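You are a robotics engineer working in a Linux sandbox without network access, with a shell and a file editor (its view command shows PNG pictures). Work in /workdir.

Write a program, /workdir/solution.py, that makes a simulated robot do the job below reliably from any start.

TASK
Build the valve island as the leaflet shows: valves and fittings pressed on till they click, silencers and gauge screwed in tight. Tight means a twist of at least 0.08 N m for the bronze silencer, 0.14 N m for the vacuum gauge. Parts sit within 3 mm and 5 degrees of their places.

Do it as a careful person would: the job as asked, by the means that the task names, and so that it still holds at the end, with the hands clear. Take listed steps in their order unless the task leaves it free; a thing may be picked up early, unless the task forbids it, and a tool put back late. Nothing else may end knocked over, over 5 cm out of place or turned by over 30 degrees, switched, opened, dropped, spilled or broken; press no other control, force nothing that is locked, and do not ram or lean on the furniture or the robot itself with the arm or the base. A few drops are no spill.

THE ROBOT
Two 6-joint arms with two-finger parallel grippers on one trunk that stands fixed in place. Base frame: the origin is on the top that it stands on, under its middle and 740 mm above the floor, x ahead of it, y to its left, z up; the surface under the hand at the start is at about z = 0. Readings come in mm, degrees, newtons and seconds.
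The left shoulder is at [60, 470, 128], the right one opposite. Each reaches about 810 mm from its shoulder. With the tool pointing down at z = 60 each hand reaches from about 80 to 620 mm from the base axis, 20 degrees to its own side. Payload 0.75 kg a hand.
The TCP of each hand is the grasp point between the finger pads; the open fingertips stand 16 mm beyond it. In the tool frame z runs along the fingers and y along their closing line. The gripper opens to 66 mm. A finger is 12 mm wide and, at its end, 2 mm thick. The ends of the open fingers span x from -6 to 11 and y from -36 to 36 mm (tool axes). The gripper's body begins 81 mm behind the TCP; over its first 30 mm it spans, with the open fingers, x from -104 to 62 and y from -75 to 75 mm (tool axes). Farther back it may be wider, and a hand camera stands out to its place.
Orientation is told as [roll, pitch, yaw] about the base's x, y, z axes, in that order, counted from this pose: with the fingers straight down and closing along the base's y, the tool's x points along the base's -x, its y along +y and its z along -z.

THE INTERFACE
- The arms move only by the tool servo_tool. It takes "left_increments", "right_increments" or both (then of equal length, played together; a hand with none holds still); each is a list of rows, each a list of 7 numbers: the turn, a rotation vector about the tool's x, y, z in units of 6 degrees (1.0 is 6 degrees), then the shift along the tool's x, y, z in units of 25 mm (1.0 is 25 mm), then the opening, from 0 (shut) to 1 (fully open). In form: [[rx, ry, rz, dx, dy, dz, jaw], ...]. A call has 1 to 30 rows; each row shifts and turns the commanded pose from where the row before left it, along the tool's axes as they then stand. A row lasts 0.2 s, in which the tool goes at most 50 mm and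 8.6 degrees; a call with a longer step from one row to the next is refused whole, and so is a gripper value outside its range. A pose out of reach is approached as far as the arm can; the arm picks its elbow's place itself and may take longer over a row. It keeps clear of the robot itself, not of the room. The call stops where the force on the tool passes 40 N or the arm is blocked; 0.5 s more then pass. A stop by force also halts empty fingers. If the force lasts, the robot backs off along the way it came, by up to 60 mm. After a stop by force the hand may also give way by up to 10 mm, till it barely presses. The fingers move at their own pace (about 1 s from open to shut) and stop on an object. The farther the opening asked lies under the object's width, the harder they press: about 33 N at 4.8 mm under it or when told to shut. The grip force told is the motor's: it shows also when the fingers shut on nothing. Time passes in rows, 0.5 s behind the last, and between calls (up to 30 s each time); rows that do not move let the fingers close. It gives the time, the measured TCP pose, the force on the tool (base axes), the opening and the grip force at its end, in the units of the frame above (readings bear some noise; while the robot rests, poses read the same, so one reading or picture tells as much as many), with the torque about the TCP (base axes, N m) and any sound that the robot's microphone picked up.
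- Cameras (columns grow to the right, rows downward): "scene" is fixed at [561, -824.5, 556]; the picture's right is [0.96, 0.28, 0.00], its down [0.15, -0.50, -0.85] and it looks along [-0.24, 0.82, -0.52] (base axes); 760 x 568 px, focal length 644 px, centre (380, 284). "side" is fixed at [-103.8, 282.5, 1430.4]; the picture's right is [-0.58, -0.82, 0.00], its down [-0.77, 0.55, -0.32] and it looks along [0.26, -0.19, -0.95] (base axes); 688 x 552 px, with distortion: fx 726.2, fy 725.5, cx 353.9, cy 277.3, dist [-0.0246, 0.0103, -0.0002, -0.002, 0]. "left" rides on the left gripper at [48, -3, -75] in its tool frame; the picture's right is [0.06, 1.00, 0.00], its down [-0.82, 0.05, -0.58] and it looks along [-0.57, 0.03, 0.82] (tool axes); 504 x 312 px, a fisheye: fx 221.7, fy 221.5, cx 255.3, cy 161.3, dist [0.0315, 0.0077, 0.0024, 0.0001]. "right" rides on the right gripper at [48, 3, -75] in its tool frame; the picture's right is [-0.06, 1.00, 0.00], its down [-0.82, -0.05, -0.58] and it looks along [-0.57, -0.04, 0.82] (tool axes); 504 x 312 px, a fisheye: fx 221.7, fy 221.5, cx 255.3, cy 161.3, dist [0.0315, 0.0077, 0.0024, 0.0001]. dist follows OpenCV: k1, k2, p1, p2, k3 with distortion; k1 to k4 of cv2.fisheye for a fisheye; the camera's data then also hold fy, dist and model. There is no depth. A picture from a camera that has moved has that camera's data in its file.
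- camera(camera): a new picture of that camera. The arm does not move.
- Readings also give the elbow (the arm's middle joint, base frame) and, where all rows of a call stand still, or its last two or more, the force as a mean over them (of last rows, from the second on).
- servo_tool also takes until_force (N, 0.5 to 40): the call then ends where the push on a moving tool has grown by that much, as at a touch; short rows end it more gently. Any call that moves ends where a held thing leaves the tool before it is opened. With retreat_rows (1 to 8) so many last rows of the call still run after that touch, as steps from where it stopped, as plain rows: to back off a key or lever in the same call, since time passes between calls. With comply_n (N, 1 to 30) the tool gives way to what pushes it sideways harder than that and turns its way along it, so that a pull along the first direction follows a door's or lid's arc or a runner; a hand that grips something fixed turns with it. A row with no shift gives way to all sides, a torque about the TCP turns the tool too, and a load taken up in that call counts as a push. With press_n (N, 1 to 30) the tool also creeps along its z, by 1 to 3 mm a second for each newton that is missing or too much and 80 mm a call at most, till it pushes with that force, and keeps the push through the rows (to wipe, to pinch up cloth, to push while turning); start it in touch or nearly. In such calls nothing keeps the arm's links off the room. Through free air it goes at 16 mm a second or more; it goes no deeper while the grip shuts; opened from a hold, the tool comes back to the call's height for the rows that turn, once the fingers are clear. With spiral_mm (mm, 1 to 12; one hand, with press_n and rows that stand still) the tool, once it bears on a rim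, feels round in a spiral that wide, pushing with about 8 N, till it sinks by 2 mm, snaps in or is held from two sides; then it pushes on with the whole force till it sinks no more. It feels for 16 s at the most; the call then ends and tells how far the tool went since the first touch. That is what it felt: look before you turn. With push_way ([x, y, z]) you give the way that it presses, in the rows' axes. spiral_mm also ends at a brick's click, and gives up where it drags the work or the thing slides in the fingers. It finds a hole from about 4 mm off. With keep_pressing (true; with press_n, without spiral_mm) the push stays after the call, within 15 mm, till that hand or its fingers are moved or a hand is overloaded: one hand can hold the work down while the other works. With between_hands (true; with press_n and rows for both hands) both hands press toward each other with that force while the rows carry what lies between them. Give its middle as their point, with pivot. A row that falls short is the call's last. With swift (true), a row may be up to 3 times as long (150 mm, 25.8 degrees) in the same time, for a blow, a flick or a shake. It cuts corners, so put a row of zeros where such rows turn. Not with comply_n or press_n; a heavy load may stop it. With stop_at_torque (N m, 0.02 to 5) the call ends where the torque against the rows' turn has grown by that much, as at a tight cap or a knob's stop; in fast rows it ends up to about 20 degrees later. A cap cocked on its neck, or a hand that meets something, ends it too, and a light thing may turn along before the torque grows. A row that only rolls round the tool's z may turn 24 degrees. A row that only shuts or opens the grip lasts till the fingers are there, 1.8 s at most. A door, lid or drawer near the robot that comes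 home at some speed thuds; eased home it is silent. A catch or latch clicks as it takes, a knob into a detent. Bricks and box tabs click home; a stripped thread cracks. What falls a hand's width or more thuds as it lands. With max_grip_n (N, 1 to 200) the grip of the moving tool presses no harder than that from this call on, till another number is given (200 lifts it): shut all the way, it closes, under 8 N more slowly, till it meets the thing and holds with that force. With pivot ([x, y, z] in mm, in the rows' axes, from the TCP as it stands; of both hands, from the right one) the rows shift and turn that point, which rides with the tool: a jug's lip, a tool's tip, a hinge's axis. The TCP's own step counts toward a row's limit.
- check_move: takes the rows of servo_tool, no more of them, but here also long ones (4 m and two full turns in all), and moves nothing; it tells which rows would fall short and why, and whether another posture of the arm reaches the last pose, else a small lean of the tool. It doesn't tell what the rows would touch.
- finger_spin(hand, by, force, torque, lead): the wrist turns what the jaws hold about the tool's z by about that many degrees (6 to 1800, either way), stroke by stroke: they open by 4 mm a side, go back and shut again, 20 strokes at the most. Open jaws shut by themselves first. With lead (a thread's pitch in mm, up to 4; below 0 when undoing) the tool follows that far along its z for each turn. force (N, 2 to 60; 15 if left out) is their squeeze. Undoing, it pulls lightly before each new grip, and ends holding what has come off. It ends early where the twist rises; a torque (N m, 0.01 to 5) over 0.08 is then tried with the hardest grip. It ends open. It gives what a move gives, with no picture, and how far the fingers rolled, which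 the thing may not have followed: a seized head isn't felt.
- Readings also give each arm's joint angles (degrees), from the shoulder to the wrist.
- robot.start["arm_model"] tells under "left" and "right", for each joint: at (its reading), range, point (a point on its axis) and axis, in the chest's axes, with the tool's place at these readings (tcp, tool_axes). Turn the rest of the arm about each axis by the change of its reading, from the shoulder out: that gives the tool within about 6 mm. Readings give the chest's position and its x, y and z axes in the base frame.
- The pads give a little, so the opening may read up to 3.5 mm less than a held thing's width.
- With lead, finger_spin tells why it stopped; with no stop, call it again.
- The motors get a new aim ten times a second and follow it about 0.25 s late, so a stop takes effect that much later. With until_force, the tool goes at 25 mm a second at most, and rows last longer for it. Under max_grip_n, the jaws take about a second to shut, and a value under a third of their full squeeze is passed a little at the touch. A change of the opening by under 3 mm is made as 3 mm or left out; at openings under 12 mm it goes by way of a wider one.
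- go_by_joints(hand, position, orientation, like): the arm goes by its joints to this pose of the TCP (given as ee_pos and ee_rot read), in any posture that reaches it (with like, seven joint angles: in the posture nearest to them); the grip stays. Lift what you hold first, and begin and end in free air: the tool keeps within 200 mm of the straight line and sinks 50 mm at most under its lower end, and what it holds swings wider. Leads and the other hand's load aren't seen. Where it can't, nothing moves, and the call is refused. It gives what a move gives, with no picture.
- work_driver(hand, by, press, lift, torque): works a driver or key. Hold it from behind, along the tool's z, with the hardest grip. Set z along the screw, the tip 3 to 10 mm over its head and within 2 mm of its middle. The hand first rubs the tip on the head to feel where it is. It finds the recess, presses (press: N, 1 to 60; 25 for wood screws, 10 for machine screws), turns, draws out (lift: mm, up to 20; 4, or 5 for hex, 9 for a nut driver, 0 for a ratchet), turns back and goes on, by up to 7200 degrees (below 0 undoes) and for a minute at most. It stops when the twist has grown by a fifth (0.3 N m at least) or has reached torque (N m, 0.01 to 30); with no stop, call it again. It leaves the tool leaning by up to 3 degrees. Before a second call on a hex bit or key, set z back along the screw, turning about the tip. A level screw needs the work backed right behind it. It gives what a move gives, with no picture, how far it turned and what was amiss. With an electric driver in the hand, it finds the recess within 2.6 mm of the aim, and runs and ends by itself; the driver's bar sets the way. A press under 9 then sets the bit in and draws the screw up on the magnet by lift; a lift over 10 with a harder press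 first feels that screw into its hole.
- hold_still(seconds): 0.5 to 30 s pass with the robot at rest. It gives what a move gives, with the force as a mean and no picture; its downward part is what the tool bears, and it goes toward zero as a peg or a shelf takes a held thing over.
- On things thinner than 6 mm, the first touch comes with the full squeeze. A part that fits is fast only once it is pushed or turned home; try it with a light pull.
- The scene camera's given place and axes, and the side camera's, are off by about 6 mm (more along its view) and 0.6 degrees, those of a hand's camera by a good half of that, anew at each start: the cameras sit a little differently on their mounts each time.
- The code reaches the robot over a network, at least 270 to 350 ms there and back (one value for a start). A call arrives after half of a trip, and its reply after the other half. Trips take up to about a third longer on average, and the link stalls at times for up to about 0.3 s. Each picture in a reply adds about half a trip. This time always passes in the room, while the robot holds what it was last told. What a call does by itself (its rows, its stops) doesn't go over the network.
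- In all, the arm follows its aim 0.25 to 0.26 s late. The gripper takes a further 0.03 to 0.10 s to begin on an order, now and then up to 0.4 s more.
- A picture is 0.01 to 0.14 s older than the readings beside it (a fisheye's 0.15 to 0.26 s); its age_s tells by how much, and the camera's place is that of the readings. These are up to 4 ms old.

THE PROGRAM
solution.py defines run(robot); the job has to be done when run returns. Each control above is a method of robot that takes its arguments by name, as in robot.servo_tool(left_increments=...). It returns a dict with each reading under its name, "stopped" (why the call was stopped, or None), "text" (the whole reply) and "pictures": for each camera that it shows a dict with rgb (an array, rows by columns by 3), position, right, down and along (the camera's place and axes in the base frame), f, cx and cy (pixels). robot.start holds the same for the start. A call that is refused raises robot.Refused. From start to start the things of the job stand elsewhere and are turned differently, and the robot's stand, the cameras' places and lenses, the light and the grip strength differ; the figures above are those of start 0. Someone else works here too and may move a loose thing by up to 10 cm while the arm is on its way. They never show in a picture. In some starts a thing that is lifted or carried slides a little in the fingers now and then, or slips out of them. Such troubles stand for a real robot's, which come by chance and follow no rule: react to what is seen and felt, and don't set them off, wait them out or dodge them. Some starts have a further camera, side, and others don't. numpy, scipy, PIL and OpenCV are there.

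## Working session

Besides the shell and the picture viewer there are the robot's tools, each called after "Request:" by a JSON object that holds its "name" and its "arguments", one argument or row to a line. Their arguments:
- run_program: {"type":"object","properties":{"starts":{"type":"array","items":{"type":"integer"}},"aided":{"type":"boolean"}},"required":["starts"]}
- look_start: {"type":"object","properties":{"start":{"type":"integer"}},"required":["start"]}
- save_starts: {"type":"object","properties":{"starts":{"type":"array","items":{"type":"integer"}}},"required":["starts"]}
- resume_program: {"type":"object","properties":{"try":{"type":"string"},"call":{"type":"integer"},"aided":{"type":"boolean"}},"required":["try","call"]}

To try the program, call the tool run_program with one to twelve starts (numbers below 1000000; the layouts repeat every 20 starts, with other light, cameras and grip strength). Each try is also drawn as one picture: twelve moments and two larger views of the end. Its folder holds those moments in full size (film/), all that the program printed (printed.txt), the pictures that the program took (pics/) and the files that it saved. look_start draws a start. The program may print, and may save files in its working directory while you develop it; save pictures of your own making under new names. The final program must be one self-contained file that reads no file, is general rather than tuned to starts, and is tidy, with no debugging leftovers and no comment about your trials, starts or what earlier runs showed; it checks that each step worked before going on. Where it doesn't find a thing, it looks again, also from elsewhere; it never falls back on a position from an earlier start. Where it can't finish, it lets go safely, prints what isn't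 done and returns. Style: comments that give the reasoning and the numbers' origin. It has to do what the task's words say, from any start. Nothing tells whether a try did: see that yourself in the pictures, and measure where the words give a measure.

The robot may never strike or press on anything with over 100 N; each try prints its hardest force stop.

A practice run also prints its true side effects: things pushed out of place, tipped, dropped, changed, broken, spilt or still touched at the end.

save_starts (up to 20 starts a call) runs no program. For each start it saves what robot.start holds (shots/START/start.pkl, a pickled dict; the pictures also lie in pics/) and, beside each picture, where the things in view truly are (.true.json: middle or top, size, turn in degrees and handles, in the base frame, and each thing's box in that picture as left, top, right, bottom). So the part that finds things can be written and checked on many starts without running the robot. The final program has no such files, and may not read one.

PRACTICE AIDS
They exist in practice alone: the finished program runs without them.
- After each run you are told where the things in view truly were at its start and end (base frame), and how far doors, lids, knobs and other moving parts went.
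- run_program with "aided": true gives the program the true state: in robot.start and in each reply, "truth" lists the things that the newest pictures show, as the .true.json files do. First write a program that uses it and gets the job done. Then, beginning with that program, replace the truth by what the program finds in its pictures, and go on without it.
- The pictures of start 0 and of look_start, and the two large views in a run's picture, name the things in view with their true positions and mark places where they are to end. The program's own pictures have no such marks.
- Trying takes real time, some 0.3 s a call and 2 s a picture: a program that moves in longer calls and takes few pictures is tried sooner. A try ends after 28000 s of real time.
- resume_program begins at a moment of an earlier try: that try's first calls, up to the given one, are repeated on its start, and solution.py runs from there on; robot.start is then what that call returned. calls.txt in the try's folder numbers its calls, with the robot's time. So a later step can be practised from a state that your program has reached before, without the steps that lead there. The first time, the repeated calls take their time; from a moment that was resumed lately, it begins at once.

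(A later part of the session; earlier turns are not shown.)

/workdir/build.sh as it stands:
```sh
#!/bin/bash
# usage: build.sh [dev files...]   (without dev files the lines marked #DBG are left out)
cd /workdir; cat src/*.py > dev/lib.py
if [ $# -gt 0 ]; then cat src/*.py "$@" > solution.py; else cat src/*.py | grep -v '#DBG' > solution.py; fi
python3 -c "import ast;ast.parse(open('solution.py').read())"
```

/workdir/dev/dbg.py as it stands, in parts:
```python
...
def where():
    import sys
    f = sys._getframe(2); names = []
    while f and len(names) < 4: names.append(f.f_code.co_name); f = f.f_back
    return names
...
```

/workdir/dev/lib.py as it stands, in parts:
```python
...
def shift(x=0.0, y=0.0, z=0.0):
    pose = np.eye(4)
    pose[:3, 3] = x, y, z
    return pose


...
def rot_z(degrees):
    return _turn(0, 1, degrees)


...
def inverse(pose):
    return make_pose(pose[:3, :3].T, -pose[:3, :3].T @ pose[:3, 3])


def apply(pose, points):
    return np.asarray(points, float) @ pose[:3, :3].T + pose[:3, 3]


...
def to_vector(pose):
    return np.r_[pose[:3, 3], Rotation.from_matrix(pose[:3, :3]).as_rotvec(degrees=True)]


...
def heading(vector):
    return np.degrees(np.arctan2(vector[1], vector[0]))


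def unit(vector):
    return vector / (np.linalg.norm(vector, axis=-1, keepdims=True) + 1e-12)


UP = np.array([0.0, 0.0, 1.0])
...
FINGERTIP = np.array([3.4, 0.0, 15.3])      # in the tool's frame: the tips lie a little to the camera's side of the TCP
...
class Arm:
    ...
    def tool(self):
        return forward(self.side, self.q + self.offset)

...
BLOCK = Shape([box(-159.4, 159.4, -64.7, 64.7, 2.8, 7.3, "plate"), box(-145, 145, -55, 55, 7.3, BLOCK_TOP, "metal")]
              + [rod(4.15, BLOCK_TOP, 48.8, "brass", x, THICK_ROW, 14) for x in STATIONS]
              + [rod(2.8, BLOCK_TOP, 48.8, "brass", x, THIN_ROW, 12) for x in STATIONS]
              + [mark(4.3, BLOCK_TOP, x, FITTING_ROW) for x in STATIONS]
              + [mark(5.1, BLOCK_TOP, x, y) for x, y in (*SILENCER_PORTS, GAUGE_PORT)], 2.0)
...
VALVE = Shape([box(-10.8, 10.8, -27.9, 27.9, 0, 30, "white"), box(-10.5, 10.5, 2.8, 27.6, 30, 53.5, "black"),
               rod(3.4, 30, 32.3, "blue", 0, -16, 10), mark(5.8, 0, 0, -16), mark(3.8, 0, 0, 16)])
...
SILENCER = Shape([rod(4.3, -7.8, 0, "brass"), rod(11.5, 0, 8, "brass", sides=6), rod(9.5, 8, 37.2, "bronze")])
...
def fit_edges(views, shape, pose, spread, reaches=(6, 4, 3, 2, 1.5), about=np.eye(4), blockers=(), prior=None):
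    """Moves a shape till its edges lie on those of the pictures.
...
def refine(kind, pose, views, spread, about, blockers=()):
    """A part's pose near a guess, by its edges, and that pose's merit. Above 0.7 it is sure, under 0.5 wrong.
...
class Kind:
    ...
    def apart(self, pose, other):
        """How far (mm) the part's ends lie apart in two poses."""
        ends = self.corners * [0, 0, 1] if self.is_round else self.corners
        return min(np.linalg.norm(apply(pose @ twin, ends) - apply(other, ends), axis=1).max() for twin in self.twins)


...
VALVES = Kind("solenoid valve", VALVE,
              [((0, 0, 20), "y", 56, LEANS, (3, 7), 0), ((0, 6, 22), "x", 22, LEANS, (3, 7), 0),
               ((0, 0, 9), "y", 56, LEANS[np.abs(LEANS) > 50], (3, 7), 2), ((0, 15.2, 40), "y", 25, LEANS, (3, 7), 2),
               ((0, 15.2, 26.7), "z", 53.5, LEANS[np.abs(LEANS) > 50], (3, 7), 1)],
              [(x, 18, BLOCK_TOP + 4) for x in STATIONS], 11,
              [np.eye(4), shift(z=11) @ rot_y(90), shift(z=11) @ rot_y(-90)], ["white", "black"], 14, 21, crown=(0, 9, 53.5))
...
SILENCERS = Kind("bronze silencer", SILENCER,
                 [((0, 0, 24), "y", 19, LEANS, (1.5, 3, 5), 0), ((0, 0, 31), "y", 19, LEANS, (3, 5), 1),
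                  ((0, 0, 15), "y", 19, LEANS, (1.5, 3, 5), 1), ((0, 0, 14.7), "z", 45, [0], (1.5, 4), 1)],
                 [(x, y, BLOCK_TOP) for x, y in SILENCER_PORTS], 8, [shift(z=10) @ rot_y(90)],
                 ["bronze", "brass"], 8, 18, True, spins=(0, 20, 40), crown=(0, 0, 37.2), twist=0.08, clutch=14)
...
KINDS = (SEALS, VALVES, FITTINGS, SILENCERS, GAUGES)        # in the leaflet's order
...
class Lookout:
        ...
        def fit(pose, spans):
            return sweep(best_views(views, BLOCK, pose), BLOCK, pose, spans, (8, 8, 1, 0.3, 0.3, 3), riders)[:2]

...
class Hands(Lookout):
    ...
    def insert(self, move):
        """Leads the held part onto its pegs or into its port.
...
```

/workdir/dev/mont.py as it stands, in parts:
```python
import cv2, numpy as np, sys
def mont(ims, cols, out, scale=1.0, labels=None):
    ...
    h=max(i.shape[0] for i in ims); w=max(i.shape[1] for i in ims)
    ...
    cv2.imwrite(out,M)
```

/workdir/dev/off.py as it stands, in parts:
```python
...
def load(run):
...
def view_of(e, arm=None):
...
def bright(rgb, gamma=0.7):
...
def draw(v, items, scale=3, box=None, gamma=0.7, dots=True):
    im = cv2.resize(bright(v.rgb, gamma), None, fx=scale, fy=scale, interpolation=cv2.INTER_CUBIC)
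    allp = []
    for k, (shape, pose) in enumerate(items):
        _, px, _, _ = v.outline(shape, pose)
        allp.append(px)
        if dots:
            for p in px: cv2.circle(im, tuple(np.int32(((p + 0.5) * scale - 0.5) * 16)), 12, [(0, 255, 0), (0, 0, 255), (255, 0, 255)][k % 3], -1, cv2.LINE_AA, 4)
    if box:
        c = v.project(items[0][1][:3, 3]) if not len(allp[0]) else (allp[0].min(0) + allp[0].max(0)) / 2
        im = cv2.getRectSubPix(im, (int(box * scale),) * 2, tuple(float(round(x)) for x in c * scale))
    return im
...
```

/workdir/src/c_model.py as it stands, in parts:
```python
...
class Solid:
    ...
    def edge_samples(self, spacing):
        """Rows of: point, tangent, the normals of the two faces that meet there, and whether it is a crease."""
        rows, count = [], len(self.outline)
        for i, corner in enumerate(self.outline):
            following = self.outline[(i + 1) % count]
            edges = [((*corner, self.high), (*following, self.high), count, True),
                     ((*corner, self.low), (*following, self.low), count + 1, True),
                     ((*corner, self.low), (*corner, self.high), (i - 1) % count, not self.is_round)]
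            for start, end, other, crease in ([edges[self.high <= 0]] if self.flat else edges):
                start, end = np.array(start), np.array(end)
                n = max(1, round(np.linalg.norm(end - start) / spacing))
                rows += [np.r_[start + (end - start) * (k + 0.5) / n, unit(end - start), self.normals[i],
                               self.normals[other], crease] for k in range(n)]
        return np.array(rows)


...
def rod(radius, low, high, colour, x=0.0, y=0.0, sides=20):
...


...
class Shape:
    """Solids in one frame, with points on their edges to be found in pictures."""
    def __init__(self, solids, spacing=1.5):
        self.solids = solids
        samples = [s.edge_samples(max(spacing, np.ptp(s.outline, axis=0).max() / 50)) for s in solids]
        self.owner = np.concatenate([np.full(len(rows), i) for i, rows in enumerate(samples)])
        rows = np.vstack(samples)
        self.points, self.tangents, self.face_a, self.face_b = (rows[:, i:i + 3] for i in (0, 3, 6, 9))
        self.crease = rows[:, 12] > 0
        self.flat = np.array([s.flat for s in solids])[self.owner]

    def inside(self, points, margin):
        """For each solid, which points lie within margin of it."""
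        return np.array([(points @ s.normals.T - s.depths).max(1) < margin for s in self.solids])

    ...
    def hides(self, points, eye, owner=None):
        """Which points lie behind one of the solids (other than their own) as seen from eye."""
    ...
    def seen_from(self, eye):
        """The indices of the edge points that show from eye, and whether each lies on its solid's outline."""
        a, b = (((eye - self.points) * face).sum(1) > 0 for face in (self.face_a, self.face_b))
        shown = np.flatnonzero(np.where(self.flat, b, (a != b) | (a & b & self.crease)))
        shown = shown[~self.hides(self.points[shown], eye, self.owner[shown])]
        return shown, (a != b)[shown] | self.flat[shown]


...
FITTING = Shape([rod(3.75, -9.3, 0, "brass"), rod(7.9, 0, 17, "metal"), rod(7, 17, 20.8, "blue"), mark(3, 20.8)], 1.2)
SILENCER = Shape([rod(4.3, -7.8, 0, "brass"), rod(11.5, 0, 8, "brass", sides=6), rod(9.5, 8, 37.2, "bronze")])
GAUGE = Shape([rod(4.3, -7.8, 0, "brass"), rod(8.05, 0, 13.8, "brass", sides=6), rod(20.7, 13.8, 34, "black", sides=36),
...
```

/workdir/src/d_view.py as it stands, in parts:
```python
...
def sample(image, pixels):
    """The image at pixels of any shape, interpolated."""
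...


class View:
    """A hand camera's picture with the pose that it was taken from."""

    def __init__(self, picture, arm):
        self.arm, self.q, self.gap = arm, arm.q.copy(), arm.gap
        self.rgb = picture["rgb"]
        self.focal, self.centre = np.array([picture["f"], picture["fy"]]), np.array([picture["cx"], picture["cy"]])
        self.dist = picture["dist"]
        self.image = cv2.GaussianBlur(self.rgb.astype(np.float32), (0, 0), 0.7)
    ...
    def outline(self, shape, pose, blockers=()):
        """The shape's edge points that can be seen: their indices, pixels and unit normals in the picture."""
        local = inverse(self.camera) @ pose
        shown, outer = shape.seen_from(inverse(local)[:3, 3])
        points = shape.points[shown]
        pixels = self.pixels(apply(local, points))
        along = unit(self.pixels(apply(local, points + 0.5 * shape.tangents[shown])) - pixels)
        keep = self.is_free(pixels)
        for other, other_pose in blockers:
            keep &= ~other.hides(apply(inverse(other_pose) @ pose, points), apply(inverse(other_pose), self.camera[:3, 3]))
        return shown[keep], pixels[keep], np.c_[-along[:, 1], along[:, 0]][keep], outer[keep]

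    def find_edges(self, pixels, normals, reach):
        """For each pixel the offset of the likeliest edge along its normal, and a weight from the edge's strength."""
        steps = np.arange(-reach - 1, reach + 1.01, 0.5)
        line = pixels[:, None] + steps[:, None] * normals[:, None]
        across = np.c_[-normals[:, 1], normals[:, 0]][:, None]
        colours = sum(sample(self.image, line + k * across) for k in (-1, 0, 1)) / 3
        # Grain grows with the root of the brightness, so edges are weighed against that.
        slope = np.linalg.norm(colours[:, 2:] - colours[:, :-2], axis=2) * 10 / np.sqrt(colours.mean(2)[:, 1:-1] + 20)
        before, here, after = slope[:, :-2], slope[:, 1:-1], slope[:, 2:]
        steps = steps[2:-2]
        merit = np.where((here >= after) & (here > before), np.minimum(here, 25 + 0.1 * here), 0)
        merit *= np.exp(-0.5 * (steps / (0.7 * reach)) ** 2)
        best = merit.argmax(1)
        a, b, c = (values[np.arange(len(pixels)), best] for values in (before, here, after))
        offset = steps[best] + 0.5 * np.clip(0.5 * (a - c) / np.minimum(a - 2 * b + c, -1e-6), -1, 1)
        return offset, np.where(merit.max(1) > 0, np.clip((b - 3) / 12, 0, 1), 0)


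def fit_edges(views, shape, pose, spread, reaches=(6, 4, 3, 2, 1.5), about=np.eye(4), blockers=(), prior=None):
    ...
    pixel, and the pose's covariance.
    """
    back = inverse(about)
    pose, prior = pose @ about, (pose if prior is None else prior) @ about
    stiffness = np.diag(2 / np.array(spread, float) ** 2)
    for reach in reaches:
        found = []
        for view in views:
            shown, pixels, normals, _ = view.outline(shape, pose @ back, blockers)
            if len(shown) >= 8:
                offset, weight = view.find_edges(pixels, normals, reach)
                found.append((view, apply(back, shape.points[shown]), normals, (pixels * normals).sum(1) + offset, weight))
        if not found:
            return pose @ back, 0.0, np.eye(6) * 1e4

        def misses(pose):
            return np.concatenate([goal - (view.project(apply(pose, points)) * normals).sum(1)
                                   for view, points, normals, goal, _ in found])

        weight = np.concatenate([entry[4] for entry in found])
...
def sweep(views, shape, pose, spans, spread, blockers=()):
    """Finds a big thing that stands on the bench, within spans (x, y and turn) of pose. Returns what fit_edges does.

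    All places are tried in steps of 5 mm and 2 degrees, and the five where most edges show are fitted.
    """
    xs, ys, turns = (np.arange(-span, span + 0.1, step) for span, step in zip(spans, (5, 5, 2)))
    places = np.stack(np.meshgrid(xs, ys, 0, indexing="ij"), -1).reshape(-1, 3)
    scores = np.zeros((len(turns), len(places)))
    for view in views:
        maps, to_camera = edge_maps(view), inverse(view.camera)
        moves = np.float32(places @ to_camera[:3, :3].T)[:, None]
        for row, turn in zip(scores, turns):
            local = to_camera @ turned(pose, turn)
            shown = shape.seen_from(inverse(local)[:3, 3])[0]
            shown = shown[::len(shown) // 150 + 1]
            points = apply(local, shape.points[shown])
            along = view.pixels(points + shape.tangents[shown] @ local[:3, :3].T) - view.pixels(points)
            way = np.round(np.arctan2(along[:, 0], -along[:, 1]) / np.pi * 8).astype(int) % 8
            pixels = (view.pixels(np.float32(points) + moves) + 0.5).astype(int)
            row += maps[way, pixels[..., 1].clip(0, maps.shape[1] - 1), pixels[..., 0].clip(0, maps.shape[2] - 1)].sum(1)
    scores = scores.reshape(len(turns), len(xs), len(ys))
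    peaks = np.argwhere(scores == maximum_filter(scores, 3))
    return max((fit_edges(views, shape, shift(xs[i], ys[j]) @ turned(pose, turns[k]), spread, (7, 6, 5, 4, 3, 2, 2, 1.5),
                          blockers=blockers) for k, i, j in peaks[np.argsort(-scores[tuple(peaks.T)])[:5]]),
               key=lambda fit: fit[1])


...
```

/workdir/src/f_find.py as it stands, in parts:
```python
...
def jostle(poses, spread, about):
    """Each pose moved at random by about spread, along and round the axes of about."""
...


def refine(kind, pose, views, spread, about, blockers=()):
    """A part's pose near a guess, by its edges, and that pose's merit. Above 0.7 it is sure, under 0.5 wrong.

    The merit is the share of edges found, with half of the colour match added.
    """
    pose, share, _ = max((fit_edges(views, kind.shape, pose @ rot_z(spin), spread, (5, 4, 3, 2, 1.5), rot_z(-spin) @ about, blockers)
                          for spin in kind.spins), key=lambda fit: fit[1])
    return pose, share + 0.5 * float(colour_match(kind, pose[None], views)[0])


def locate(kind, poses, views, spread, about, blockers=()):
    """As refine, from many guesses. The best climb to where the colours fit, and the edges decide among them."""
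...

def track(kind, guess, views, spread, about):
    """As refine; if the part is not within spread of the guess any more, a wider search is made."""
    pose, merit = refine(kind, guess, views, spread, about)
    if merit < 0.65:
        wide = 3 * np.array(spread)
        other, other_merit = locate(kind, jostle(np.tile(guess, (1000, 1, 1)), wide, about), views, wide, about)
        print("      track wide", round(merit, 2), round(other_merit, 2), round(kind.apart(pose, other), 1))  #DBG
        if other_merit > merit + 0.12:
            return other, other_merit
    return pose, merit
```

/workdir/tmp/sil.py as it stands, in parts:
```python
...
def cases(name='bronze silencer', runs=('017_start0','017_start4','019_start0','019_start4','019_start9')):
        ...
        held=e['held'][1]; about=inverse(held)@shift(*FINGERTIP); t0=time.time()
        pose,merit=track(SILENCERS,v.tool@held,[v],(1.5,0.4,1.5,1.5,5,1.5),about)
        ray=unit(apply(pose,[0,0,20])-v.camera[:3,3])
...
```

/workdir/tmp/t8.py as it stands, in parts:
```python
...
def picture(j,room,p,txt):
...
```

```bash
cd /workdir && python3 - <<'E'
import re
p='src/c_model.py'; s=open(p).read()
s=s.replace('''        self.crease = rows[:, 12] > 0
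        self.flat = np.array([s.flat for s in solids])[self.owner]
''','''        self.flat = np.array([s.flat for s in solids])[self.owner]
        # Sintered bronze is so speckled that only its outline can be told.
        self.speckled = np.array([s.colour == "bronze" for s in solids])[self.owner]
        self.crease = (rows[:, 12] > 0) & ~self.speckled
''')
s=s.replace('''        """The indices of the edge points that show from eye, and whether each lies on its solid's outline."""''','''        """The indices of the edge points that show from eye."""''')
s=s.replace('''        shown = shown[~self.hides(self.points[shown], eye, self.owner[shown])]
        return shown, (a != b)[shown] | self.flat[shown]
''','''        return shown[~self.hides(self.points[shown], eye, self.owner[shown])]
''')
open(p,'w').write(s)
p='src/d_view.py'; s=open(p).read()
s=s.replace('''        """The shape's edge points that can be seen: their indices, pixels and unit normals in the picture."""
        local = inverse(self.camera) @ pose
        shown, outer = shape.seen_from(inverse(local)[:3, 3])
        points = shape.points[shown]
        pixels = self.pixels(apply(local, points))
        along = unit(self.pixels(apply(local, points + 0.5 * shape.tangents[shown])) - pixels)
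''','''        """The shape's edge points that can be seen: their indices, pixels and outward unit normals in the picture."""
        local = inverse(self.camera) @ pose
        shown = shape.seen_from(inverse(local)[:3, 3])
        points = shape.points[shown]
        pixels = self.pixels(apply(local, points))
        along, out = (unit(self.pixels(apply(local, points + 0.5 * way[shown])) - pixels)
                      for way in (shape.tangents, shape.face_a + shape.face_b))
        normals = np.c_[-along[:, 1], along[:, 0]]
        normals[(normals * out).sum(1) < 0] *= -1
''')
s=s.replace('''        return shown[keep], pixels[keep], np.c_[-along[:, 1], along[:, 0]][keep], outer[keep]

    def find_edges(self, pixels, normals, reach):
        """For each pixel the offset of the likeliest edge along its normal, and a weight from the edge's strength."""
''','''        return shown[keep], pixels[keep], normals[keep]

    def find_edges(self, pixels, normals, reach, speckled=False):
        """For each pixel the offset of the likeliest edge along its normal, and a weight from the edge's strength.

        On a speckled thing only such an edge counts as has calm beyond it.
        """
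''')
s=s.replace('''        merit *= np.exp(-0.5 * (steps / (0.7 * reach)) ** 2)
        best = merit.argmax(1)
        a, b, c = (values[np.arange(len(pixels)), best] for values in (before, here, after))
''','''        calm = np.ones_like(merit)
        if np.any(speckled):
            beyond = line[speckled, 2:-2] + BEYOND * normals[speckled, None]
            patch = np.array([sample(self.image, beyond + i * normals[speckled, None] + j * across[speckled])
                              for i in (-1, 1) for j in (-3, -1, 1, 3)])
            unrest = np.linalg.norm(patch.std(0), axis=-1) * 10 / np.sqrt(patch.mean((0, -1)) + 20)
            calm[speckled] = 1 / (1 + (unrest / CALM) ** 4)
        merit *= calm * np.exp(-0.5 * (steps / (0.7 * reach)) ** 2)
        best = merit.argmax(1)
        a, b, c, calm = (values[np.arange(len(pixels)), best] for values in (before, here, after, calm))
''')
s=s.replace("np.where(merit.max(1) > 0, np.clip((b - 3) / 12, 0, 1), 0)","np.where(merit.max(1) > 0, calm * np.clip((b - 3) / 12, 0, 1), 0)")
s=s.replace("shown, pixels, normals, _ = view.outline(shape, pose @ back, blockers)","shown, pixels, normals = view.outline(shape, pose @ back, blockers)")
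s=s.replace("offset, weight = view.find_edges(pixels, normals, reach)\n                found.append((view, apply(back","offset, weight = view.find_edges(pixels, normals, reach, shape.speckled[shown])\n                found.append((view, apply(back")
s=s.replace("shape.seen_from(inverse(local)[:3, 3])[0]","shape.seen_from(inverse(local)[:3, 3])")
s=s.replace("class View:","BEYOND, CALM = 3.5, 9\n\n\nclass View:")
open(p,'w').write(s)
p='dev/off.py'; s=open(p).read()
s=s.replace("_, px, _, _ = v.outline","_, px, _ = v.outline")
open(p,'w').write(s)
E
./build.sh dev/dbg.py && python3 tmp/sil.py | cut -c1-110
```

```text
      track wide 0.59 0.39 20.7
017_start0 2231.7 pick merit 0.59 tilt 90.6 prior 93.4 true 91  endon 19 t 0.6 [ 2.96 -1.31  0.4 ]
      track wide 0.6 0.75 20.9
017_start0 2241.7 carry merit 0.75 tilt 24.3 prior 0.8 true 1  endon 7 t 0.6 [-3.73 -7.16 -6.21]
017_start0 2411.6 pick merit 1.03 tilt 88.9 prior 89.4 true 91  endon 74 t 0.2 [ 5.99 -0.89  0.28]
017_start0 2418.8 carry merit 0.97 tilt 1.0 prior 0.7 true 1  endon 76 t 0.2 [ 4.11 -1.83  0.76]
017_start0 2450.5 carry merit 0.92 tilt 0.4 prior 0.1 true 1  endon 78 t 0.2 [ 3.88 -0.96  1.96]
017_start0 2466.8 carry merit 0.93 tilt 0.9 prior 0.1 true 1  endon 78 t 0.2 [ 4.32 -0.97  0.75]
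017_start0 2498.5 carry merit 0.86 tilt 1.3 prior 0.4 true 2  endon 78 t 0.2 [ 4.14 -1.68  1.01]
017_start0 2528.8 carry merit 0.86 tilt 2.5 prior 0.4 true 2  endon 77 t 0.2 [ 4.05 -1.44  1.14]
017_start0 2545.2 carry merit 0.89 tilt 2.5 prior 0.5 true 2  endon 77 t 0.2 [ 4.04 -1.53  0.83]
017_start0 2575.1 carry merit 0.87 tilt 2.0 prior 0.6 true 2  endon 78 t 0.2 [ 3.31 -0.83  1.69]
017_start0 2591.6 carry merit 0.88 tilt 2.0 prior 0.2 true 1  endon 77 t 0.2 [ 3.78 -1.06  1.37]
017_start0 2630.8 carry merit 0.92 tilt 88.9 prior 89.7 true 90  endon 78 t 0.2 [ 6.38 -1.26  2.36]
017_start0 2712.8 pick merit 1.03 tilt 89.1 prior 89.7 true 91  endon 74 t 0.2 [ 5.44 -1.69  0.87]
017_start0 2719.7 carry merit 0.97 tilt 0.3 prior 0.2 true 2  endon 75 t 0.2 [ 4.48 -1.    2.7 ]
017_start0 2750.6 carry merit 0.95 tilt 0.3 prior 0.2 true 2  endon 75 t 0.2 [ 4.7  -0.62  1.76]
017_start0 2782.4 carry merit 0.92 tilt 2.3 prior 0.1 true 1  endon 73 t 0.2 [ 4.2  -1.22  0.8 ]
017_start4 1744.7 pick merit 0.92 tilt 90.8 prior 91.0 true 92  endon 75 t 0.2 [-2.98 -1.15  0.37]
017_start4 1755.8 carry merit 0.99 tilt 2.7 prior 0.9 true 1  endon 73 t 0.2 [-2.51 -2.25  1.4 ]
017_start4 1962.7 pick merit 0.98 tilt 90.3 prior 89.7 true 90  endon 86 t 0.2 [-2.82 -1.94  0.8 ]
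017_start4 1969.1 carry merit 0.84 tilt 0.4 prior 0.1 true 1  endon 86 t 0.2 [-2.53 -1.93  1.57]
017_start4 1986.6 carry merit 0.88 tilt 1.9 prior 0.5 true 2  endon 88 t 0.2 [-2.23 -1.63  1.36]
017_start4 2010.3 carry merit 0.92 tilt 2.8 prior 0.5 true 3  endon 91 t 0.2 [-2.7  -1.48  0.79]
017_start4 2040.6 carry merit 0.91 tilt 0.7 prior 0.0 true 0  endon 92 t 0.2 [-2.63 -1.54  1.37]
017_start4 2057.6 carry merit 0.88 tilt 0.2 prior 0.3 true 1  endon 92 t 0.2 [-2.54 -1.77  0.79]
017_start4 2080.9 carry merit 0.93 tilt 0.4 prior 0.2 true 1  endon 92 t 0.2 [-2.05 -1.35  1.23]
017_start4 2105.8 carry merit 0.90 tilt 1.4 prior 0.0 true 2  endon 94 t 0.2 [-1.71 -1.89  1.63]
017_start4 2122.8 carry merit 0.84 tilt 0.5 prior 0.1 true 1  endon 94 t 0.2 [-2.3  -1.8   0.73]
      track wide 0.45 0.56 19.4
019_start0 515.5 pick merit 0.45 tilt 90.4 prior 89.5 true 92  endon 12 t 0.5 [ 3.8  -1.35 -0.68]
      track wide 0.37 0.46 10.0
019_start0 521.9 carry merit 0.37 tilt 0.3 prior 0.4 true 22  endon 11 t 0.5 [11.26 -2.18  0.71]
      track wide 0.4 0.46 11.7
019_start0 552.7 carry merit 0.40 tilt 2.9 prior 0.2 true 24  endon 12 t 0.6 [11.36 -3.34 -0.31]
      track wide 0.32 0.47 8.2
019_start0 583.3 carry merit 0.47 tilt 13.4 prior 0.6 true 28  endon 13 t 0.7 [10.77 -2.78  3.5 ]
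      track wide 0.23 0.5 12.4
019_start0 620.4 carry merit 0.50 tilt 22.7 prior 1.1 true 35  endon 21 t 0.6 [ 7.33 -0.52  0.55]
019_start4 517.3 pick merit 1.05 tilt 89.5 prior 91.3 true 91  endon 103 t 0.2 [-2.3  -2.06 -0.17]
019_start4 522.4 carry merit 1.00 tilt 90.9 prior 90.3 true 91  endon 104 t 0.2 [-1.43 -1.99  0.67]
      track wide 0.64 0.67 9.0
019_start4 577.3 pick merit 0.64 tilt 86.3 prior 90.0 true 91  endon 18 t 0.5 [-2.45 -1.74 -0.32]
      track wide 0.57 0.53 16.4
019_start4 585.1 carry merit 0.57 tilt 0.1 prior 0.6 true 1  endon 22 t 0.6 [-2.05 -2.04  0.37]
019_start9 591.9 pick merit 1.00 tilt 107.6 prior 107.3 true 106  endon 137 t 0.2 [-2.2   1.63 -1.6 ]
019_start9 597.1 carry merit 0.92 tilt 90.2 prior 90.1 true 89  endon 137 t 0.2 [-3.11 -0.82  1.05]
```

```bash
cd /workdir && cat > tmp/sil2.py <<'E'
import sys; sys.path.insert(0,'dev'); sys.path.insert(0,'tmp')
from sil import *
C=[c for c in cases() if round(c[1]['clock']) in (2232,2242,516,522,577,585,2419,1969)]
ims=[]
for run,e,v,t in C:
    held=e['held'][1]; about=inverse(held)@shift(*FINGERTIP)
    pose,merit=refine(SILENCERS,v.tool@held,[v],(1.5,0.4,1.5,1.5,5,1.5),about)
    shown,px,n=v.outline(SILENCER,pose); off,w=v.find_edges(px,n,2,SILENCER.speckled[shown])
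    S=5; im=cv2.resize(bright(v.rgb),None,fx=S,fy=S,interpolation=cv2.INTER_CUBIC)
    for p,ww in zip(px,w): cv2.circle(im,tuple(np.int32(((p+.5)*S-.5)*16)),24,(0,255*ww,255*(1-ww)),-1,cv2.LINE_AA,4)
    c=(px.min(0)+px.max(0))/2*S
    ims.append(cv2.getRectSubPix(im,(480,520),(float(round(c[0])),float(round(c[1])))))
cv2.imwrite('tmp/sil.png',np.vstack([np.hstack(ims[i:i+4]) for i in range(0,len(ims),4)]))
E
python3 tmp/sil2.py
```

```text
Traceback (most recent call last):
  File "/workdir/tmp/sil2.py", line 10, in <module>
    for p,ww in zip(px,w): cv2.circle(im,tuple(np.int32(((p+.5)*S-.5)*16)),24,(0,255*ww,255*(1-ww)),-1,cv2.LINE_AA,4)
                           ~~~~~~~~~~^^^^^^^^^^^^^^^^^^^^^^^^^^^^^^^^^^^^^^^^^^^^^^^^^^^^^^^^^^^^^^^^^^^^^^^^^^^^^^^^
cv2.error: OpenCV(4.12.0) :-1: error: (-5:Bad argument) in function 'circle'
> Overload resolution failed:
>  - Scalar value for argument 'color' is not numeric
>  - Scalar value for argument 'color' is not numeric
```

```bash
cd /workdir && sed -i 's/(0,255\*ww,255\*(1-ww))/(0,int(255*ww),int(255*(1-ww)))/' tmp/sil2.py && python3 tmp/sil2.py && echo ok
```

```text
Traceback (most recent call last):
  File "/workdir/tmp/sil2.py", line 13, in <module>
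    cv2.imwrite('tmp/sil.png',np.vstack([np.hstack(ims[i:i+4]) for i in range(0,len(ims),4)]))
                              ~~~~~~~~~^^^^^^^^^^^^^^^^^^^^^^^^^^^^^^^^^^^^^^^^^^^^^^^^^^^^^^
ValueError: all the input array dimensions except for the concatenation axis must match exactly, but along dimension 1, the array at index 0 has size 1920 and the array at index 2 has size 480
```

```bash
cd /workdir && sed -i 's/for i in range(0,len(ims),4)/for i in (0,4)/' tmp/sil2.py && python3 tmp/sil2.py && echo ok
```

```text
ok
```

View /workdir/tmp/sil.png

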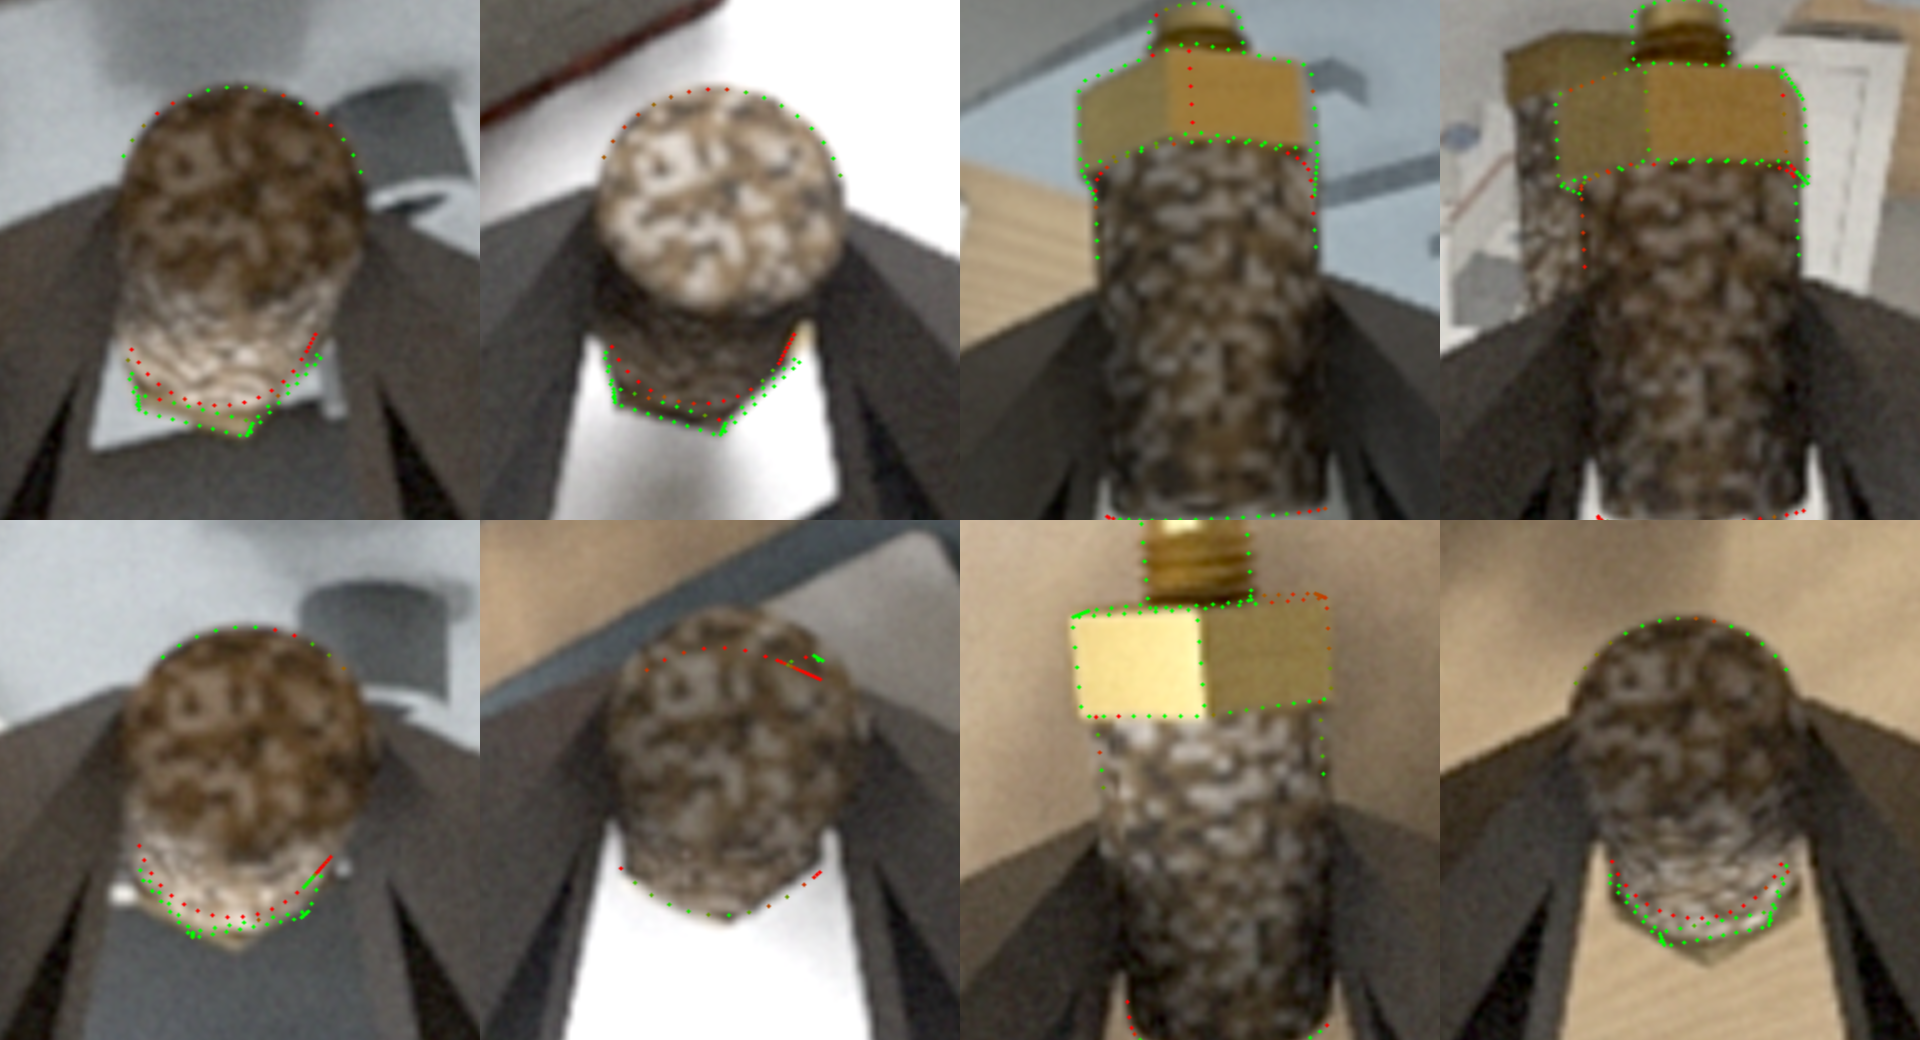

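```bash
cd /workdir && cat > tmp/bias.py <<'E'
import sys; sys.path.insert(0,'dev'); sys.path.insert(0,'tmp')
from sil import *
import lib
K={k.name:k for k in KINDS}
R=('017_start0','017_start4','017_start9','019_start0','019_start4','019_start9','019_start21','019_start23','019_start26')
def errs(name, verbose=True):
    kind=K[name]; rows=[]
    for run,e,v,t in cases(name,R):
        B=[b for b in e['truth'] if b['name']=='manifold block']
        if e['tag'][2]!='insert' or not B or t['tilt']>5 and name!='valve seal': continue
        held=e['held'][1]; about=inverse(held)@shift(*FINGERTIP)
        pose,merit=refine(kind,v.tool@held,[v],(1.5,0.4,1.5,1.5,5,1.5),about)
        goal=e['held'][2]; ab=inverse(e['block'])@shift(*goal[:3,3])
        blk,share,_=fit_edges([v],BLOCK,e['block'],(1.2,1.2,.5,.2,.2,.3),about=ab,blockers=[(kind.shape,pose)]+[(K[n].shape,p) for n,p,s in e['parts'] if s is not None])
        # true seat: true block centre and own yaw
        tb=shift(*B[0]['centre'][:2])@rot_z(heading(e['block'][:3,0]))
        err=(apply(pose,kind.middle)-(blk@ab)[:3,3])-(np.array(t['centre'])-(tb@ab)[:3,3])
        ray=unit(apply(pose,kind.middle)-v.camera[:3,3])
        rows.append((run,np.degrees(np.arccos(-ray[2])),err,err@unit(ray*[1,1,0]),err@np.cross(UP,unit(ray*[1,1,0])),merit,to_vector(inverse(e['block']@ab)@blk@ab)[:3]))
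    for run in R:
        for lo,hi in ((0,45),(45,180)):
            r=[x for x in rows if x[0]==run and lo<=x[1]<hi]
            if r: print('  ',run,'n',len(r),'view %.0f'%np.mean([x[1] for x in r]),'along %.1f±%.1f across %.1f±%.1f up %.1f'%(np.mean([x[3] for x in r]),np.std([x[3] for x in r]),np.mean([x[4] for x in r]),np.std([x[4] for x in r]),np.mean([x[2][2] for x in r])),'merit %.2f'%np.mean([x[5] for x in r]))
if __name__=='__main__':
  for n in K: print(n); errs(n)
E
python3 tmp/bias.py
```

```text
valve seal
   017_start0 n 3 view 27 along 0.4±0.3 across -0.3±0.3 up -1.1 merit 1.26
   017_start0 n 1 view 46 along 1.0±0.0 across -0.6±0.0 up -0.5 merit 1.26
   017_start4 n 3 view 22 along -0.4±0.5 across -0.1±0.2 up -1.1 merit 1.40
   017_start4 n 1 view 46 along 1.9±0.0 across -1.0±0.0 up -1.2 merit 1.25
   017_start9 n 4 view 26 along 0.3±0.7 across 0.4±0.2 up -0.2 merit 1.33
solenoid valve
   017_start0 n 3 view 25 along -0.5±0.2 across -0.3±0.6 up -0.6 merit 0.92
   017_start0 n 8 view 81 along -0.5±0.2 across -0.1±0.2 up 0.1 merit 1.01
   017_start4 n 6 view 24 along -0.7±0.4 across -0.1±0.7 up -0.6 merit 0.98
   017_start9 n 4 view 29 along 0.1±0.4 across -0.6±0.8 up -0.6 merit 0.88
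   017_start9 n 17 view 90 along 0.5±0.7 across -0.6±0.4 up -0.1 merit 1.06
push-in fitting
   017_start0 n 19 view 22 along -0.3±0.3 across 0.1±0.5 up 0.7 merit 0.89
   017_start4 n 3 view 23 along -0.1±0.2 across -0.0±0.2 up 0.4 merit 0.89
   017_start4 n 5 view 72 along -1.3±0.3 across -0.0±0.2 up 1.2 merit 0.72
   019_start0 n 4 view 22 along -0.3±0.4 across -0.5±0.4 up 0.0 merit 0.90
   019_start4 n 2 view 21 along -0.6±0.7 across -0.4±0.4 up 2.2 merit 0.88
   019_start4 n 2 view 72 along -0.5±0.2 across -0.1±0.4 up 0.6 merit 0.94
   019_start9 n 3 view 21 along 0.4±0.4 across -0.3±0.3 up 1.1 merit 0.92
   019_start9 n 1 view 84 along 0.5±0.0 across -0.8±0.0 up 0.1 merit 0.91
   019_start21 n 4 view 22 along -0.3±0.2 across -0.4±0.3 up 0.8 merit 0.94
   019_start23 n 2 view 23 along -0.2±0.2 across 0.0±0.4 up -0.4 merit 1.01
   019_start23 n 1 view 73 along 0.3±0.0 across 0.3±0.0 up 0.3 merit 0.75
   019_start26 n 4 view 23 along 0.3±0.3 across 0.2±0.3 up 0.1 merit 0.86
bronze silencer
   017_start0 n 1 view 18 along 0.3±0.0 across 0.7±0.0 up -1.4 merit 0.60
   017_start0 n 11 view 75 along -0.9±0.5 across -0.1±0.4 up 1.3 merit 0.91
   017_start4 n 9 view 86 along -1.7±0.3 across -0.6±0.2 up 0.7 merit 0.90
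   019_start4 n 1 view 21 along -0.2±0.0 across 0.0±0.0 up 0.3 merit 0.57
vacuum gauge
   017_start0 n 1 view 21 along 0.2±0.0 across 0.0±0.0 up -0.2 merit 1.17
   017_start4 n 1 view 27 along 0.2±0.0 across -0.4±0.0 up 0.3 merit 1.03
```

```bash
cd /workdir && python3 - <<'E'
p='src/c_model.py'; s=open(p).read()
s=s.replace('''        # Sintered bronze is so speckled that only its outline can be told.
        self.speckled = np.array([s.colour == "bronze" for s in solids])[self.owner]
        self.crease = (rows[:, 12] > 0) & ~self.speckled
''','''        self.speckled = np.array([s.colour == "bronze" for s in solids])[self.owner]
        self.crease = rows[:, 12] > 0
''')
s=s.replace('''            for start, end, other, crease in ([edges[self.high <= 0]] if self.flat else edges):
''','''            if self.flat:
                edges = [edges[self.high <= 0]]
            elif self.colour == "bronze":       # so speckled that only its outline against the background can be told
                edges = [(*edge[:3], False) for edge in edges[::2]]
            for start, end, other, crease in edges:
''')
s=s.replace('''        shown = np.flatnonzero(np.where(self.flat, b, (a != b) | (a & b & self.crease)))
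''','''        end_on = np.abs((unit(eye - self.points) * self.tangents).sum(1)) > 0.96
        shown = np.flatnonzero(np.where(self.flat, b, (a != b) | (a & b & self.crease)) & ~end_on)
''')
s=s.replace('''SILENCER = Shape([rod(4.3, -7.8, 0, "brass"), rod(11.5, 0, 8, "brass", sides=6), rod(9.5, 8, 37.2, "bronze")])''','''SILENCER = Shape([rod(4.4, -8, 0, "brass"), rod(11.6, 0, 8, "brass", sides=6), rod(9.6, 8, 37.8, "bronze")])''')
open(p,'w').write(s)
p='src/f_find.py'; s=open(p).read()
i=s.index('def track(')
s=s[:i]+'''def track(kind, held, view):
    """The pose of a part in the hand, in the tool's frame, and its merit.

    From where it was, the part can slide and swivel between the fingers, and a round one may be turned any way about
    its axis. It can hardly move across the fingers.
    """
    about, spread = inverse(held) @ shift(*FINGERTIP), np.array([1.5, 0.4, 1.5, 1.5, 5, 1.5])
    if kind.is_round and abs(held[1, 2]) < 0.5:
        about, spread[5] = shift(z=about[2, 3]) @ rot_z(heading(held[1, :2]) - 90), 12
    guess = view.tool @ held
    pose, merit = refine(kind, guess, [view], spread, about)
    if merit < 0.6:
        wide = spread * [3, 1, 3, 1, 3, 1]
        other, other_merit = locate(kind, jostle(np.tile(guess, (1000, 1, 1)), wide, about), [view], wide, about)
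        print("      track wide", round(merit, 2), round(other_merit, 2), round(kind.apart(pose, other), 1))  #DBG
        if other_merit > max(merit + 0.15, 0.6):
            pose, merit = other, other_merit
    return inverse(view.tool) @ pose, merit
'''
s=s.replace("rot_z(-spin) @ about, blockers)","about, blockers)")
open(p,'w').write(s)
p='tmp/sil.py'; s=open(p).read()
s=s.replace("pose,merit=track(SILENCERS,v.tool@held,[v],(1.5,0.4,1.5,1.5,5,1.5),about)","pose,merit=track(SILENCERS,held,v); pose=v.tool@pose")
open(p,'w').write(s)
p='tmp/bias.py'; s=open(p).read()
s=s.replace("pose,merit=refine(kind,v.tool@held,[v],(1.5,0.4,1.5,1.5,5,1.5),about)","pose,merit=track(kind,held,v); pose=v.tool@pose")
open(p,'w').write(s)
E
grep -n "spin" src/f_find.py
```

```text
111:    pose, share, _ = max((fit_edges(views, kind.shape, pose @ rot_z(spin), spread, (5, 4, 3, 2, 1.5), about, blockers)
112:                          for spin in kind.spins), key=lambda fit: fit[1])
```

```bash
cd /workdir && python3 - <<'E'
p='src/f_find.py'; s=open(p).read()
s=s.replace('''    pose, share, _ = max((fit_edges(views, kind.shape, pose @ rot_z(spin), spread, (5, 4, 3, 2, 1.5), about, blockers)
                          for spin in kind.spins), key=lambda fit: fit[1])''','''    pose, share, _ = max((fit_edges(views, kind.shape, pose @ rot_z(spin), spread, (5, 4, 3, 2, 1.5), rot_z(-spin) @ about,
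                                    blockers) for spin in kind.spins), key=lambda fit: fit[1])''')
open(p,'w').write(s)
E
./build.sh dev/dbg.py && python3 tmp/sil.py | cut -c1-110 | grep -E "wide|endon [0-9]{1,2} " | awk '$0 !~ /endon (7|8|9)[0-9]/' ; python3 tmp/bias.py
```

```text
017_start0 2231.7 pick merit 0.70 tilt 89.6 prior 93.4 true 91  endon 18 t 0.2 [ 3.02 -1.36  0.36]
017_start0 2241.7 carry merit 0.83 tilt 1.3 prior 0.8 true 1  endon 18 t 0.2 [ 6.64 -1.42 -1.23]
019_start0 515.5 pick merit 0.83 tilt 89.7 prior 89.5 true 92  endon 11 t 0.2 [ 3.79 -1.25 -0.64]
      track wide 0.48 0.54 13.7
019_start0 521.9 carry merit 0.48 tilt 1.4 prior 0.4 true 22  endon 10 t 0.5 [11.11 -2.54  0.75]
019_start0 552.7 carry merit 0.63 tilt 1.6 prior 0.2 true 24  endon 11 t 0.2 [11.15 -3.59 -0.03]
      track wide 0.47 0.55 13.2
019_start0 583.3 carry merit 0.47 tilt 2.8 prior 0.6 true 28  endon 12 t 0.5 [12.33 -2.75  1.72]
      track wide 0.27 0.54 12.7
019_start0 620.4 carry merit 0.27 tilt 1.1 prior 1.1 true 35  endon 9 t 0.6 [11.28 -0.26  1.9 ]
019_start4 577.3 pick merit 0.87 tilt 85.4 prior 90.0 true 91  endon 17 t 0.1 [-2.47 -2.04 -0.15]
019_start4 585.1 carry merit 0.72 tilt 1.0 prior 0.6 true 1  endon 21 t 0.1 [-2.02 -2.1   0.27]
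valve seal
   017_start0 n 3 view 27 along 0.4±0.3 across -0.3±0.3 up -1.0 merit 1.25
   017_start0 n 1 view 46 along 1.1±0.0 across -0.6±0.0 up -0.6 merit 1.26
   017_start4 n 3 view 22 along -0.4±0.5 across -0.1±0.2 up -1.1 merit 1.39
   017_start4 n 1 view 46 along 1.9±0.0 across -1.0±0.0 up -1.2 merit 1.25
   017_start9 n 4 view 26 along 0.3±0.7 across 0.4±0.2 up -0.1 merit 1.33
solenoid valve
   017_start0 n 3 view 25 along -0.4±0.2 across -0.3±0.6 up -0.6 merit 0.92
   017_start0 n 8 view 81 along -0.6±0.3 across 0.1±0.2 up 0.1 merit 1.02
   017_start4 n 6 view 24 along -0.6±0.5 across -0.0±0.6 up -0.7 merit 0.98
   017_start9 n 4 view 29 along -0.7±0.2 across -0.4±0.7 up -0.4 merit 0.88
   017_start9 n 17 view 90 along 0.5±0.6 across -0.5±0.3 up -0.1 merit 1.08
push-in fitting
   017_start0 n 19 view 22 along -0.3±0.3 across 0.1±0.4 up 0.7 merit 0.89
   017_start4 n 3 view 23 along -0.1±0.2 across -0.0±0.2 up 0.4 merit 0.90
   017_start4 n 5 view 72 along -1.3±0.3 across -0.0±0.2 up 1.2 merit 0.71
   019_start0 n 4 view 22 along -0.3±0.4 across -0.5±0.4 up 0.1 merit 0.90
   019_start4 n 2 view 21 along -0.6±0.7 across -0.4±0.4 up 2.2 merit 0.88
   019_start4 n 2 view 72 along -0.5±0.1 across -0.1±0.4 up 0.6 merit 0.94
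   019_start9 n 3 view 21 along 0.4±0.4 across -0.3±0.3 up 1.1 merit 0.91
   019_start9 n 1 view 84 along 0.4±0.0 across -0.8±0.0 up 0.1 merit 0.91
   019_start21 n 4 view 22 along -0.3±0.2 across -0.4±0.3 up 0.8 merit 0.94
   019_start23 n 2 view 23 along -0.2±0.2 across 0.0±0.4 up -0.3 merit 1.00
   019_start23 n 1 view 73 along 0.3±0.0 across 0.3±0.0 up 0.3 merit 0.77
   019_start26 n 4 view 23 along 0.3±0.3 across 0.2±0.3 up 0.1 merit 0.86
bronze silencer
   017_start0 n 1 view 18 along 0.2±0.0 across 1.0±0.0 up -1.3 merit 0.83
   017_start0 n 11 view 75 along 0.4±0.5 across -0.2±0.3 up 1.0 merit 1.03
   017_start4 n 9 view 86 along -0.8±0.5 across -0.5±0.2 up 0.7 merit 0.97
   019_start4 n 1 view 21 along -0.2±0.0 across -0.1±0.0 up 0.2 merit 0.72
vacuum gauge
   017_start0 n 1 view 21 along 0.3±0.0 across 0.0±0.0 up -0.3 merit 1.11
   017_start4 n 1 view 27 along 0.3±0.0 across -0.4±0.0 up 0.3 merit 1.08
```

```bash
cd /workdir && cat > tmp/a4.py <<'E'
import sys; sys.path.insert(0,'dev')
from off import *
L=load('017_start9'); cams=[e for e in L if e['kind']=='cam']
for i,e in enumerate(cams):
    if 'inspect' in e['tag'] and e['clock']>900:
        print(i,e['clock'],e['tag'],[(t['centre'],t['tilt'],t['yaw']) for t in e['truth'] if 'solen' in t['name'] and abs(t['centre'][1]-e['block'][1,3])<150])
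E
python3 tmp/a4.py; grep -n -E "MOVE sol|inspect sol|push |Trouble|gone|spotted" runs/017_start9/printed.txt | sed -n 16,45p | cut -c1-160
```

```text
143 1090.1 ['look_at', 'inspect', 'check', 'assemble'] [([385.0, 121.0, 67.0], 3, -89.0), ([384.0, 167.0, 66.0], 0, -89.0)]
144 1093.3 ['look_at', 'inspect', 'check', 'assemble'] [([385.0, 121.0, 67.0], 3, -89.0), ([384.0, 167.0, 66.0], 0, -89.0)]
204 1656.9 ['look_at', 'inspect', 'press_from_above', 'assemble'] [([385.0, 121.0, 67.0], 3, -89.0), ([384.0, 167.0, 66.0], 0, -89.0), ([389.0, 75.0, 71.0], 10, -89.0)]
205 1661.7 ['look_at', 'inspect', 'press_from_above', 'assemble'] [([385.0, 121.0, 67.0], 3, -89.0), ([384.0, 167.0, 66.0], 0, -89.0), ([389.0, 75.0, 71.0], 10, -89.0)]
122:MOVE solenoid valve 0 right bench cost 10.0 56.0 66.0 leans [1. 0.] t 633.6
132:MOVE solenoid valve 0 left seat cost 5.0 56.0 66.0 leans [0. 0.] t 618.7
136:Trouble: the fingers met something beside a solenoid valve.
140:MOVE solenoid valve 0 left seat cost 5.1 22.0 34.0 leans [1. 0.] t 773.0
155:    push 18 [ 5.5 -3.9 19.9] {'snap'}
158:    inspect solenoid valve 0.95 [-0.83  0.26  0.48  0.29 -0.16 -0.03]
162:MOVE solenoid valve 1 right seat cost 11.9 56.0 65.0 leans [40. 50.] t 862.2
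232:    push 27 [13.7 23.5 20. ] {'snap'}
235:    inspect solenoid valve 0.9 [-0.4   0.36  1.07  0.26  3.36 -0.1 ]
239:MOVE solenoid valve 2 right seat cost 13.9 56.0 65.0 leans [26. 60.] t 1114.1
301:Trouble: a solenoid valve has turned too far in the fingers.
307:MOVE solenoid valve 2 right seat cost 13.9 56.0 65.0 leans [29. 60.] t 1317.5
311:Trouble: the fingers met something beside a solenoid valve.
315:MOVE solenoid valve 2 right seat cost 14.2 56.0 66.0 leans [30. 60.] t 1461.5
319:Trouble: the fingers met something beside a solenoid valve.
323:MOVE solenoid valve 2 right seat cost 16.1 25.0 37.0 leans [30. 60.] t 1531.8
353:    push 27 [ 4.2  1.1 28.7] set()
356:    inspect solenoid valve 0.41 [  5.32 -29.89  24.72 -29.05 104.17 113.74]
357:Trouble: a solenoid valve is not on its seat.
359:    gone solenoid valve [375.39  72.8   66.48] 0.36
365:MOVE solenoid valve 2 right bench cost 19.3 53.5 65.5 leans [ 9. 10.] t 1960.0
376:MOVE solenoid valve 2 right seat cost 12.1 56.0 66.0 leans [40. 50.] t 2262.3
385:Trouble: the arm was stopped.
393:MOVE solenoid valve 2 right seat cost 12.7 56.0 66.0 leans [30. 60.] t 2615.9
402:Trouble: the arm was stopped.
409:Trouble: a solenoid valve is not where it was.
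411:    gone solenoid valve [188.98 -10.99  10.21] -0.07
412:  spotted solenoid valve [220.86  48.98  11.55] 1.09
416:MOVE solenoid valve 2 right seat cost 11.9 56.0 66.0 leans [40. 50.] t 3111.3
425:Trouble: the arm was stopped.
```

```bash
cd /workdir && cat > tmp/a5.py <<'E'
import sys; sys.path.insert(0,'dev')
from off import *
L=load('017_start9'); cams=[e for e in L if e['kind']=='cam']; K={k.name:k for k in KINDS}
V=[view_of(cams[i]) for i in (204,205)]
for v in V: v.arm.grey=v.entry['grey']
e=cams[205]; seat=e['block']@VALVES.seats[2]
bl=[(K[n].shape,p) for n,p,s in e['parts'] if s is not None and not (n=='solenoid valve' and s==2)]
guess=seat@shift(z=3); about=shift(*VALVES.middle)
t=time.time(); p,m=refine(VALVES,guess,V,(3,3,3,6,6,12),about,bl); print(m,to_vector(inverse(seat)@p),time.time()-t)
sp=np.array([4,4,4,10,10,10.])
t=time.time(); p2,m=locate(VALVES,jostle(np.tile(guess,(1000,1,1)),sp,about),V,sp,about,bl); print(m,to_vector(inverse(seat)@p2),time.time()-t)
t=time.time(); p3,m,_=fit_edges(V,VALVE,guess,(3,3,3,6,6,12),(12,10,8,6,5,4,3,2,1.5),about,bl); print(m,to_vector(inverse(seat)@p3),time.time()-t)
cv2.imwrite('tmp/a5.png',np.hstack([draw(v,[(VALVE,p2),(VALVE,p3)],3,260) for v in V]))
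E
python3 tmp/a5.py
```

```text
0.3489901290156858 [-0.08  0.88  4.27  0.44  0.15 -0.14] 0.2513911724090576
0.8892291424499135 [-0.7  -0.36  5.1  -6.27  7.9  -0.3 ] 0.255462646484375
0.7236218452453613 [-0.7  -0.26  4.98 -5.91  7.89 -0.33] 0.06721329689025879
```

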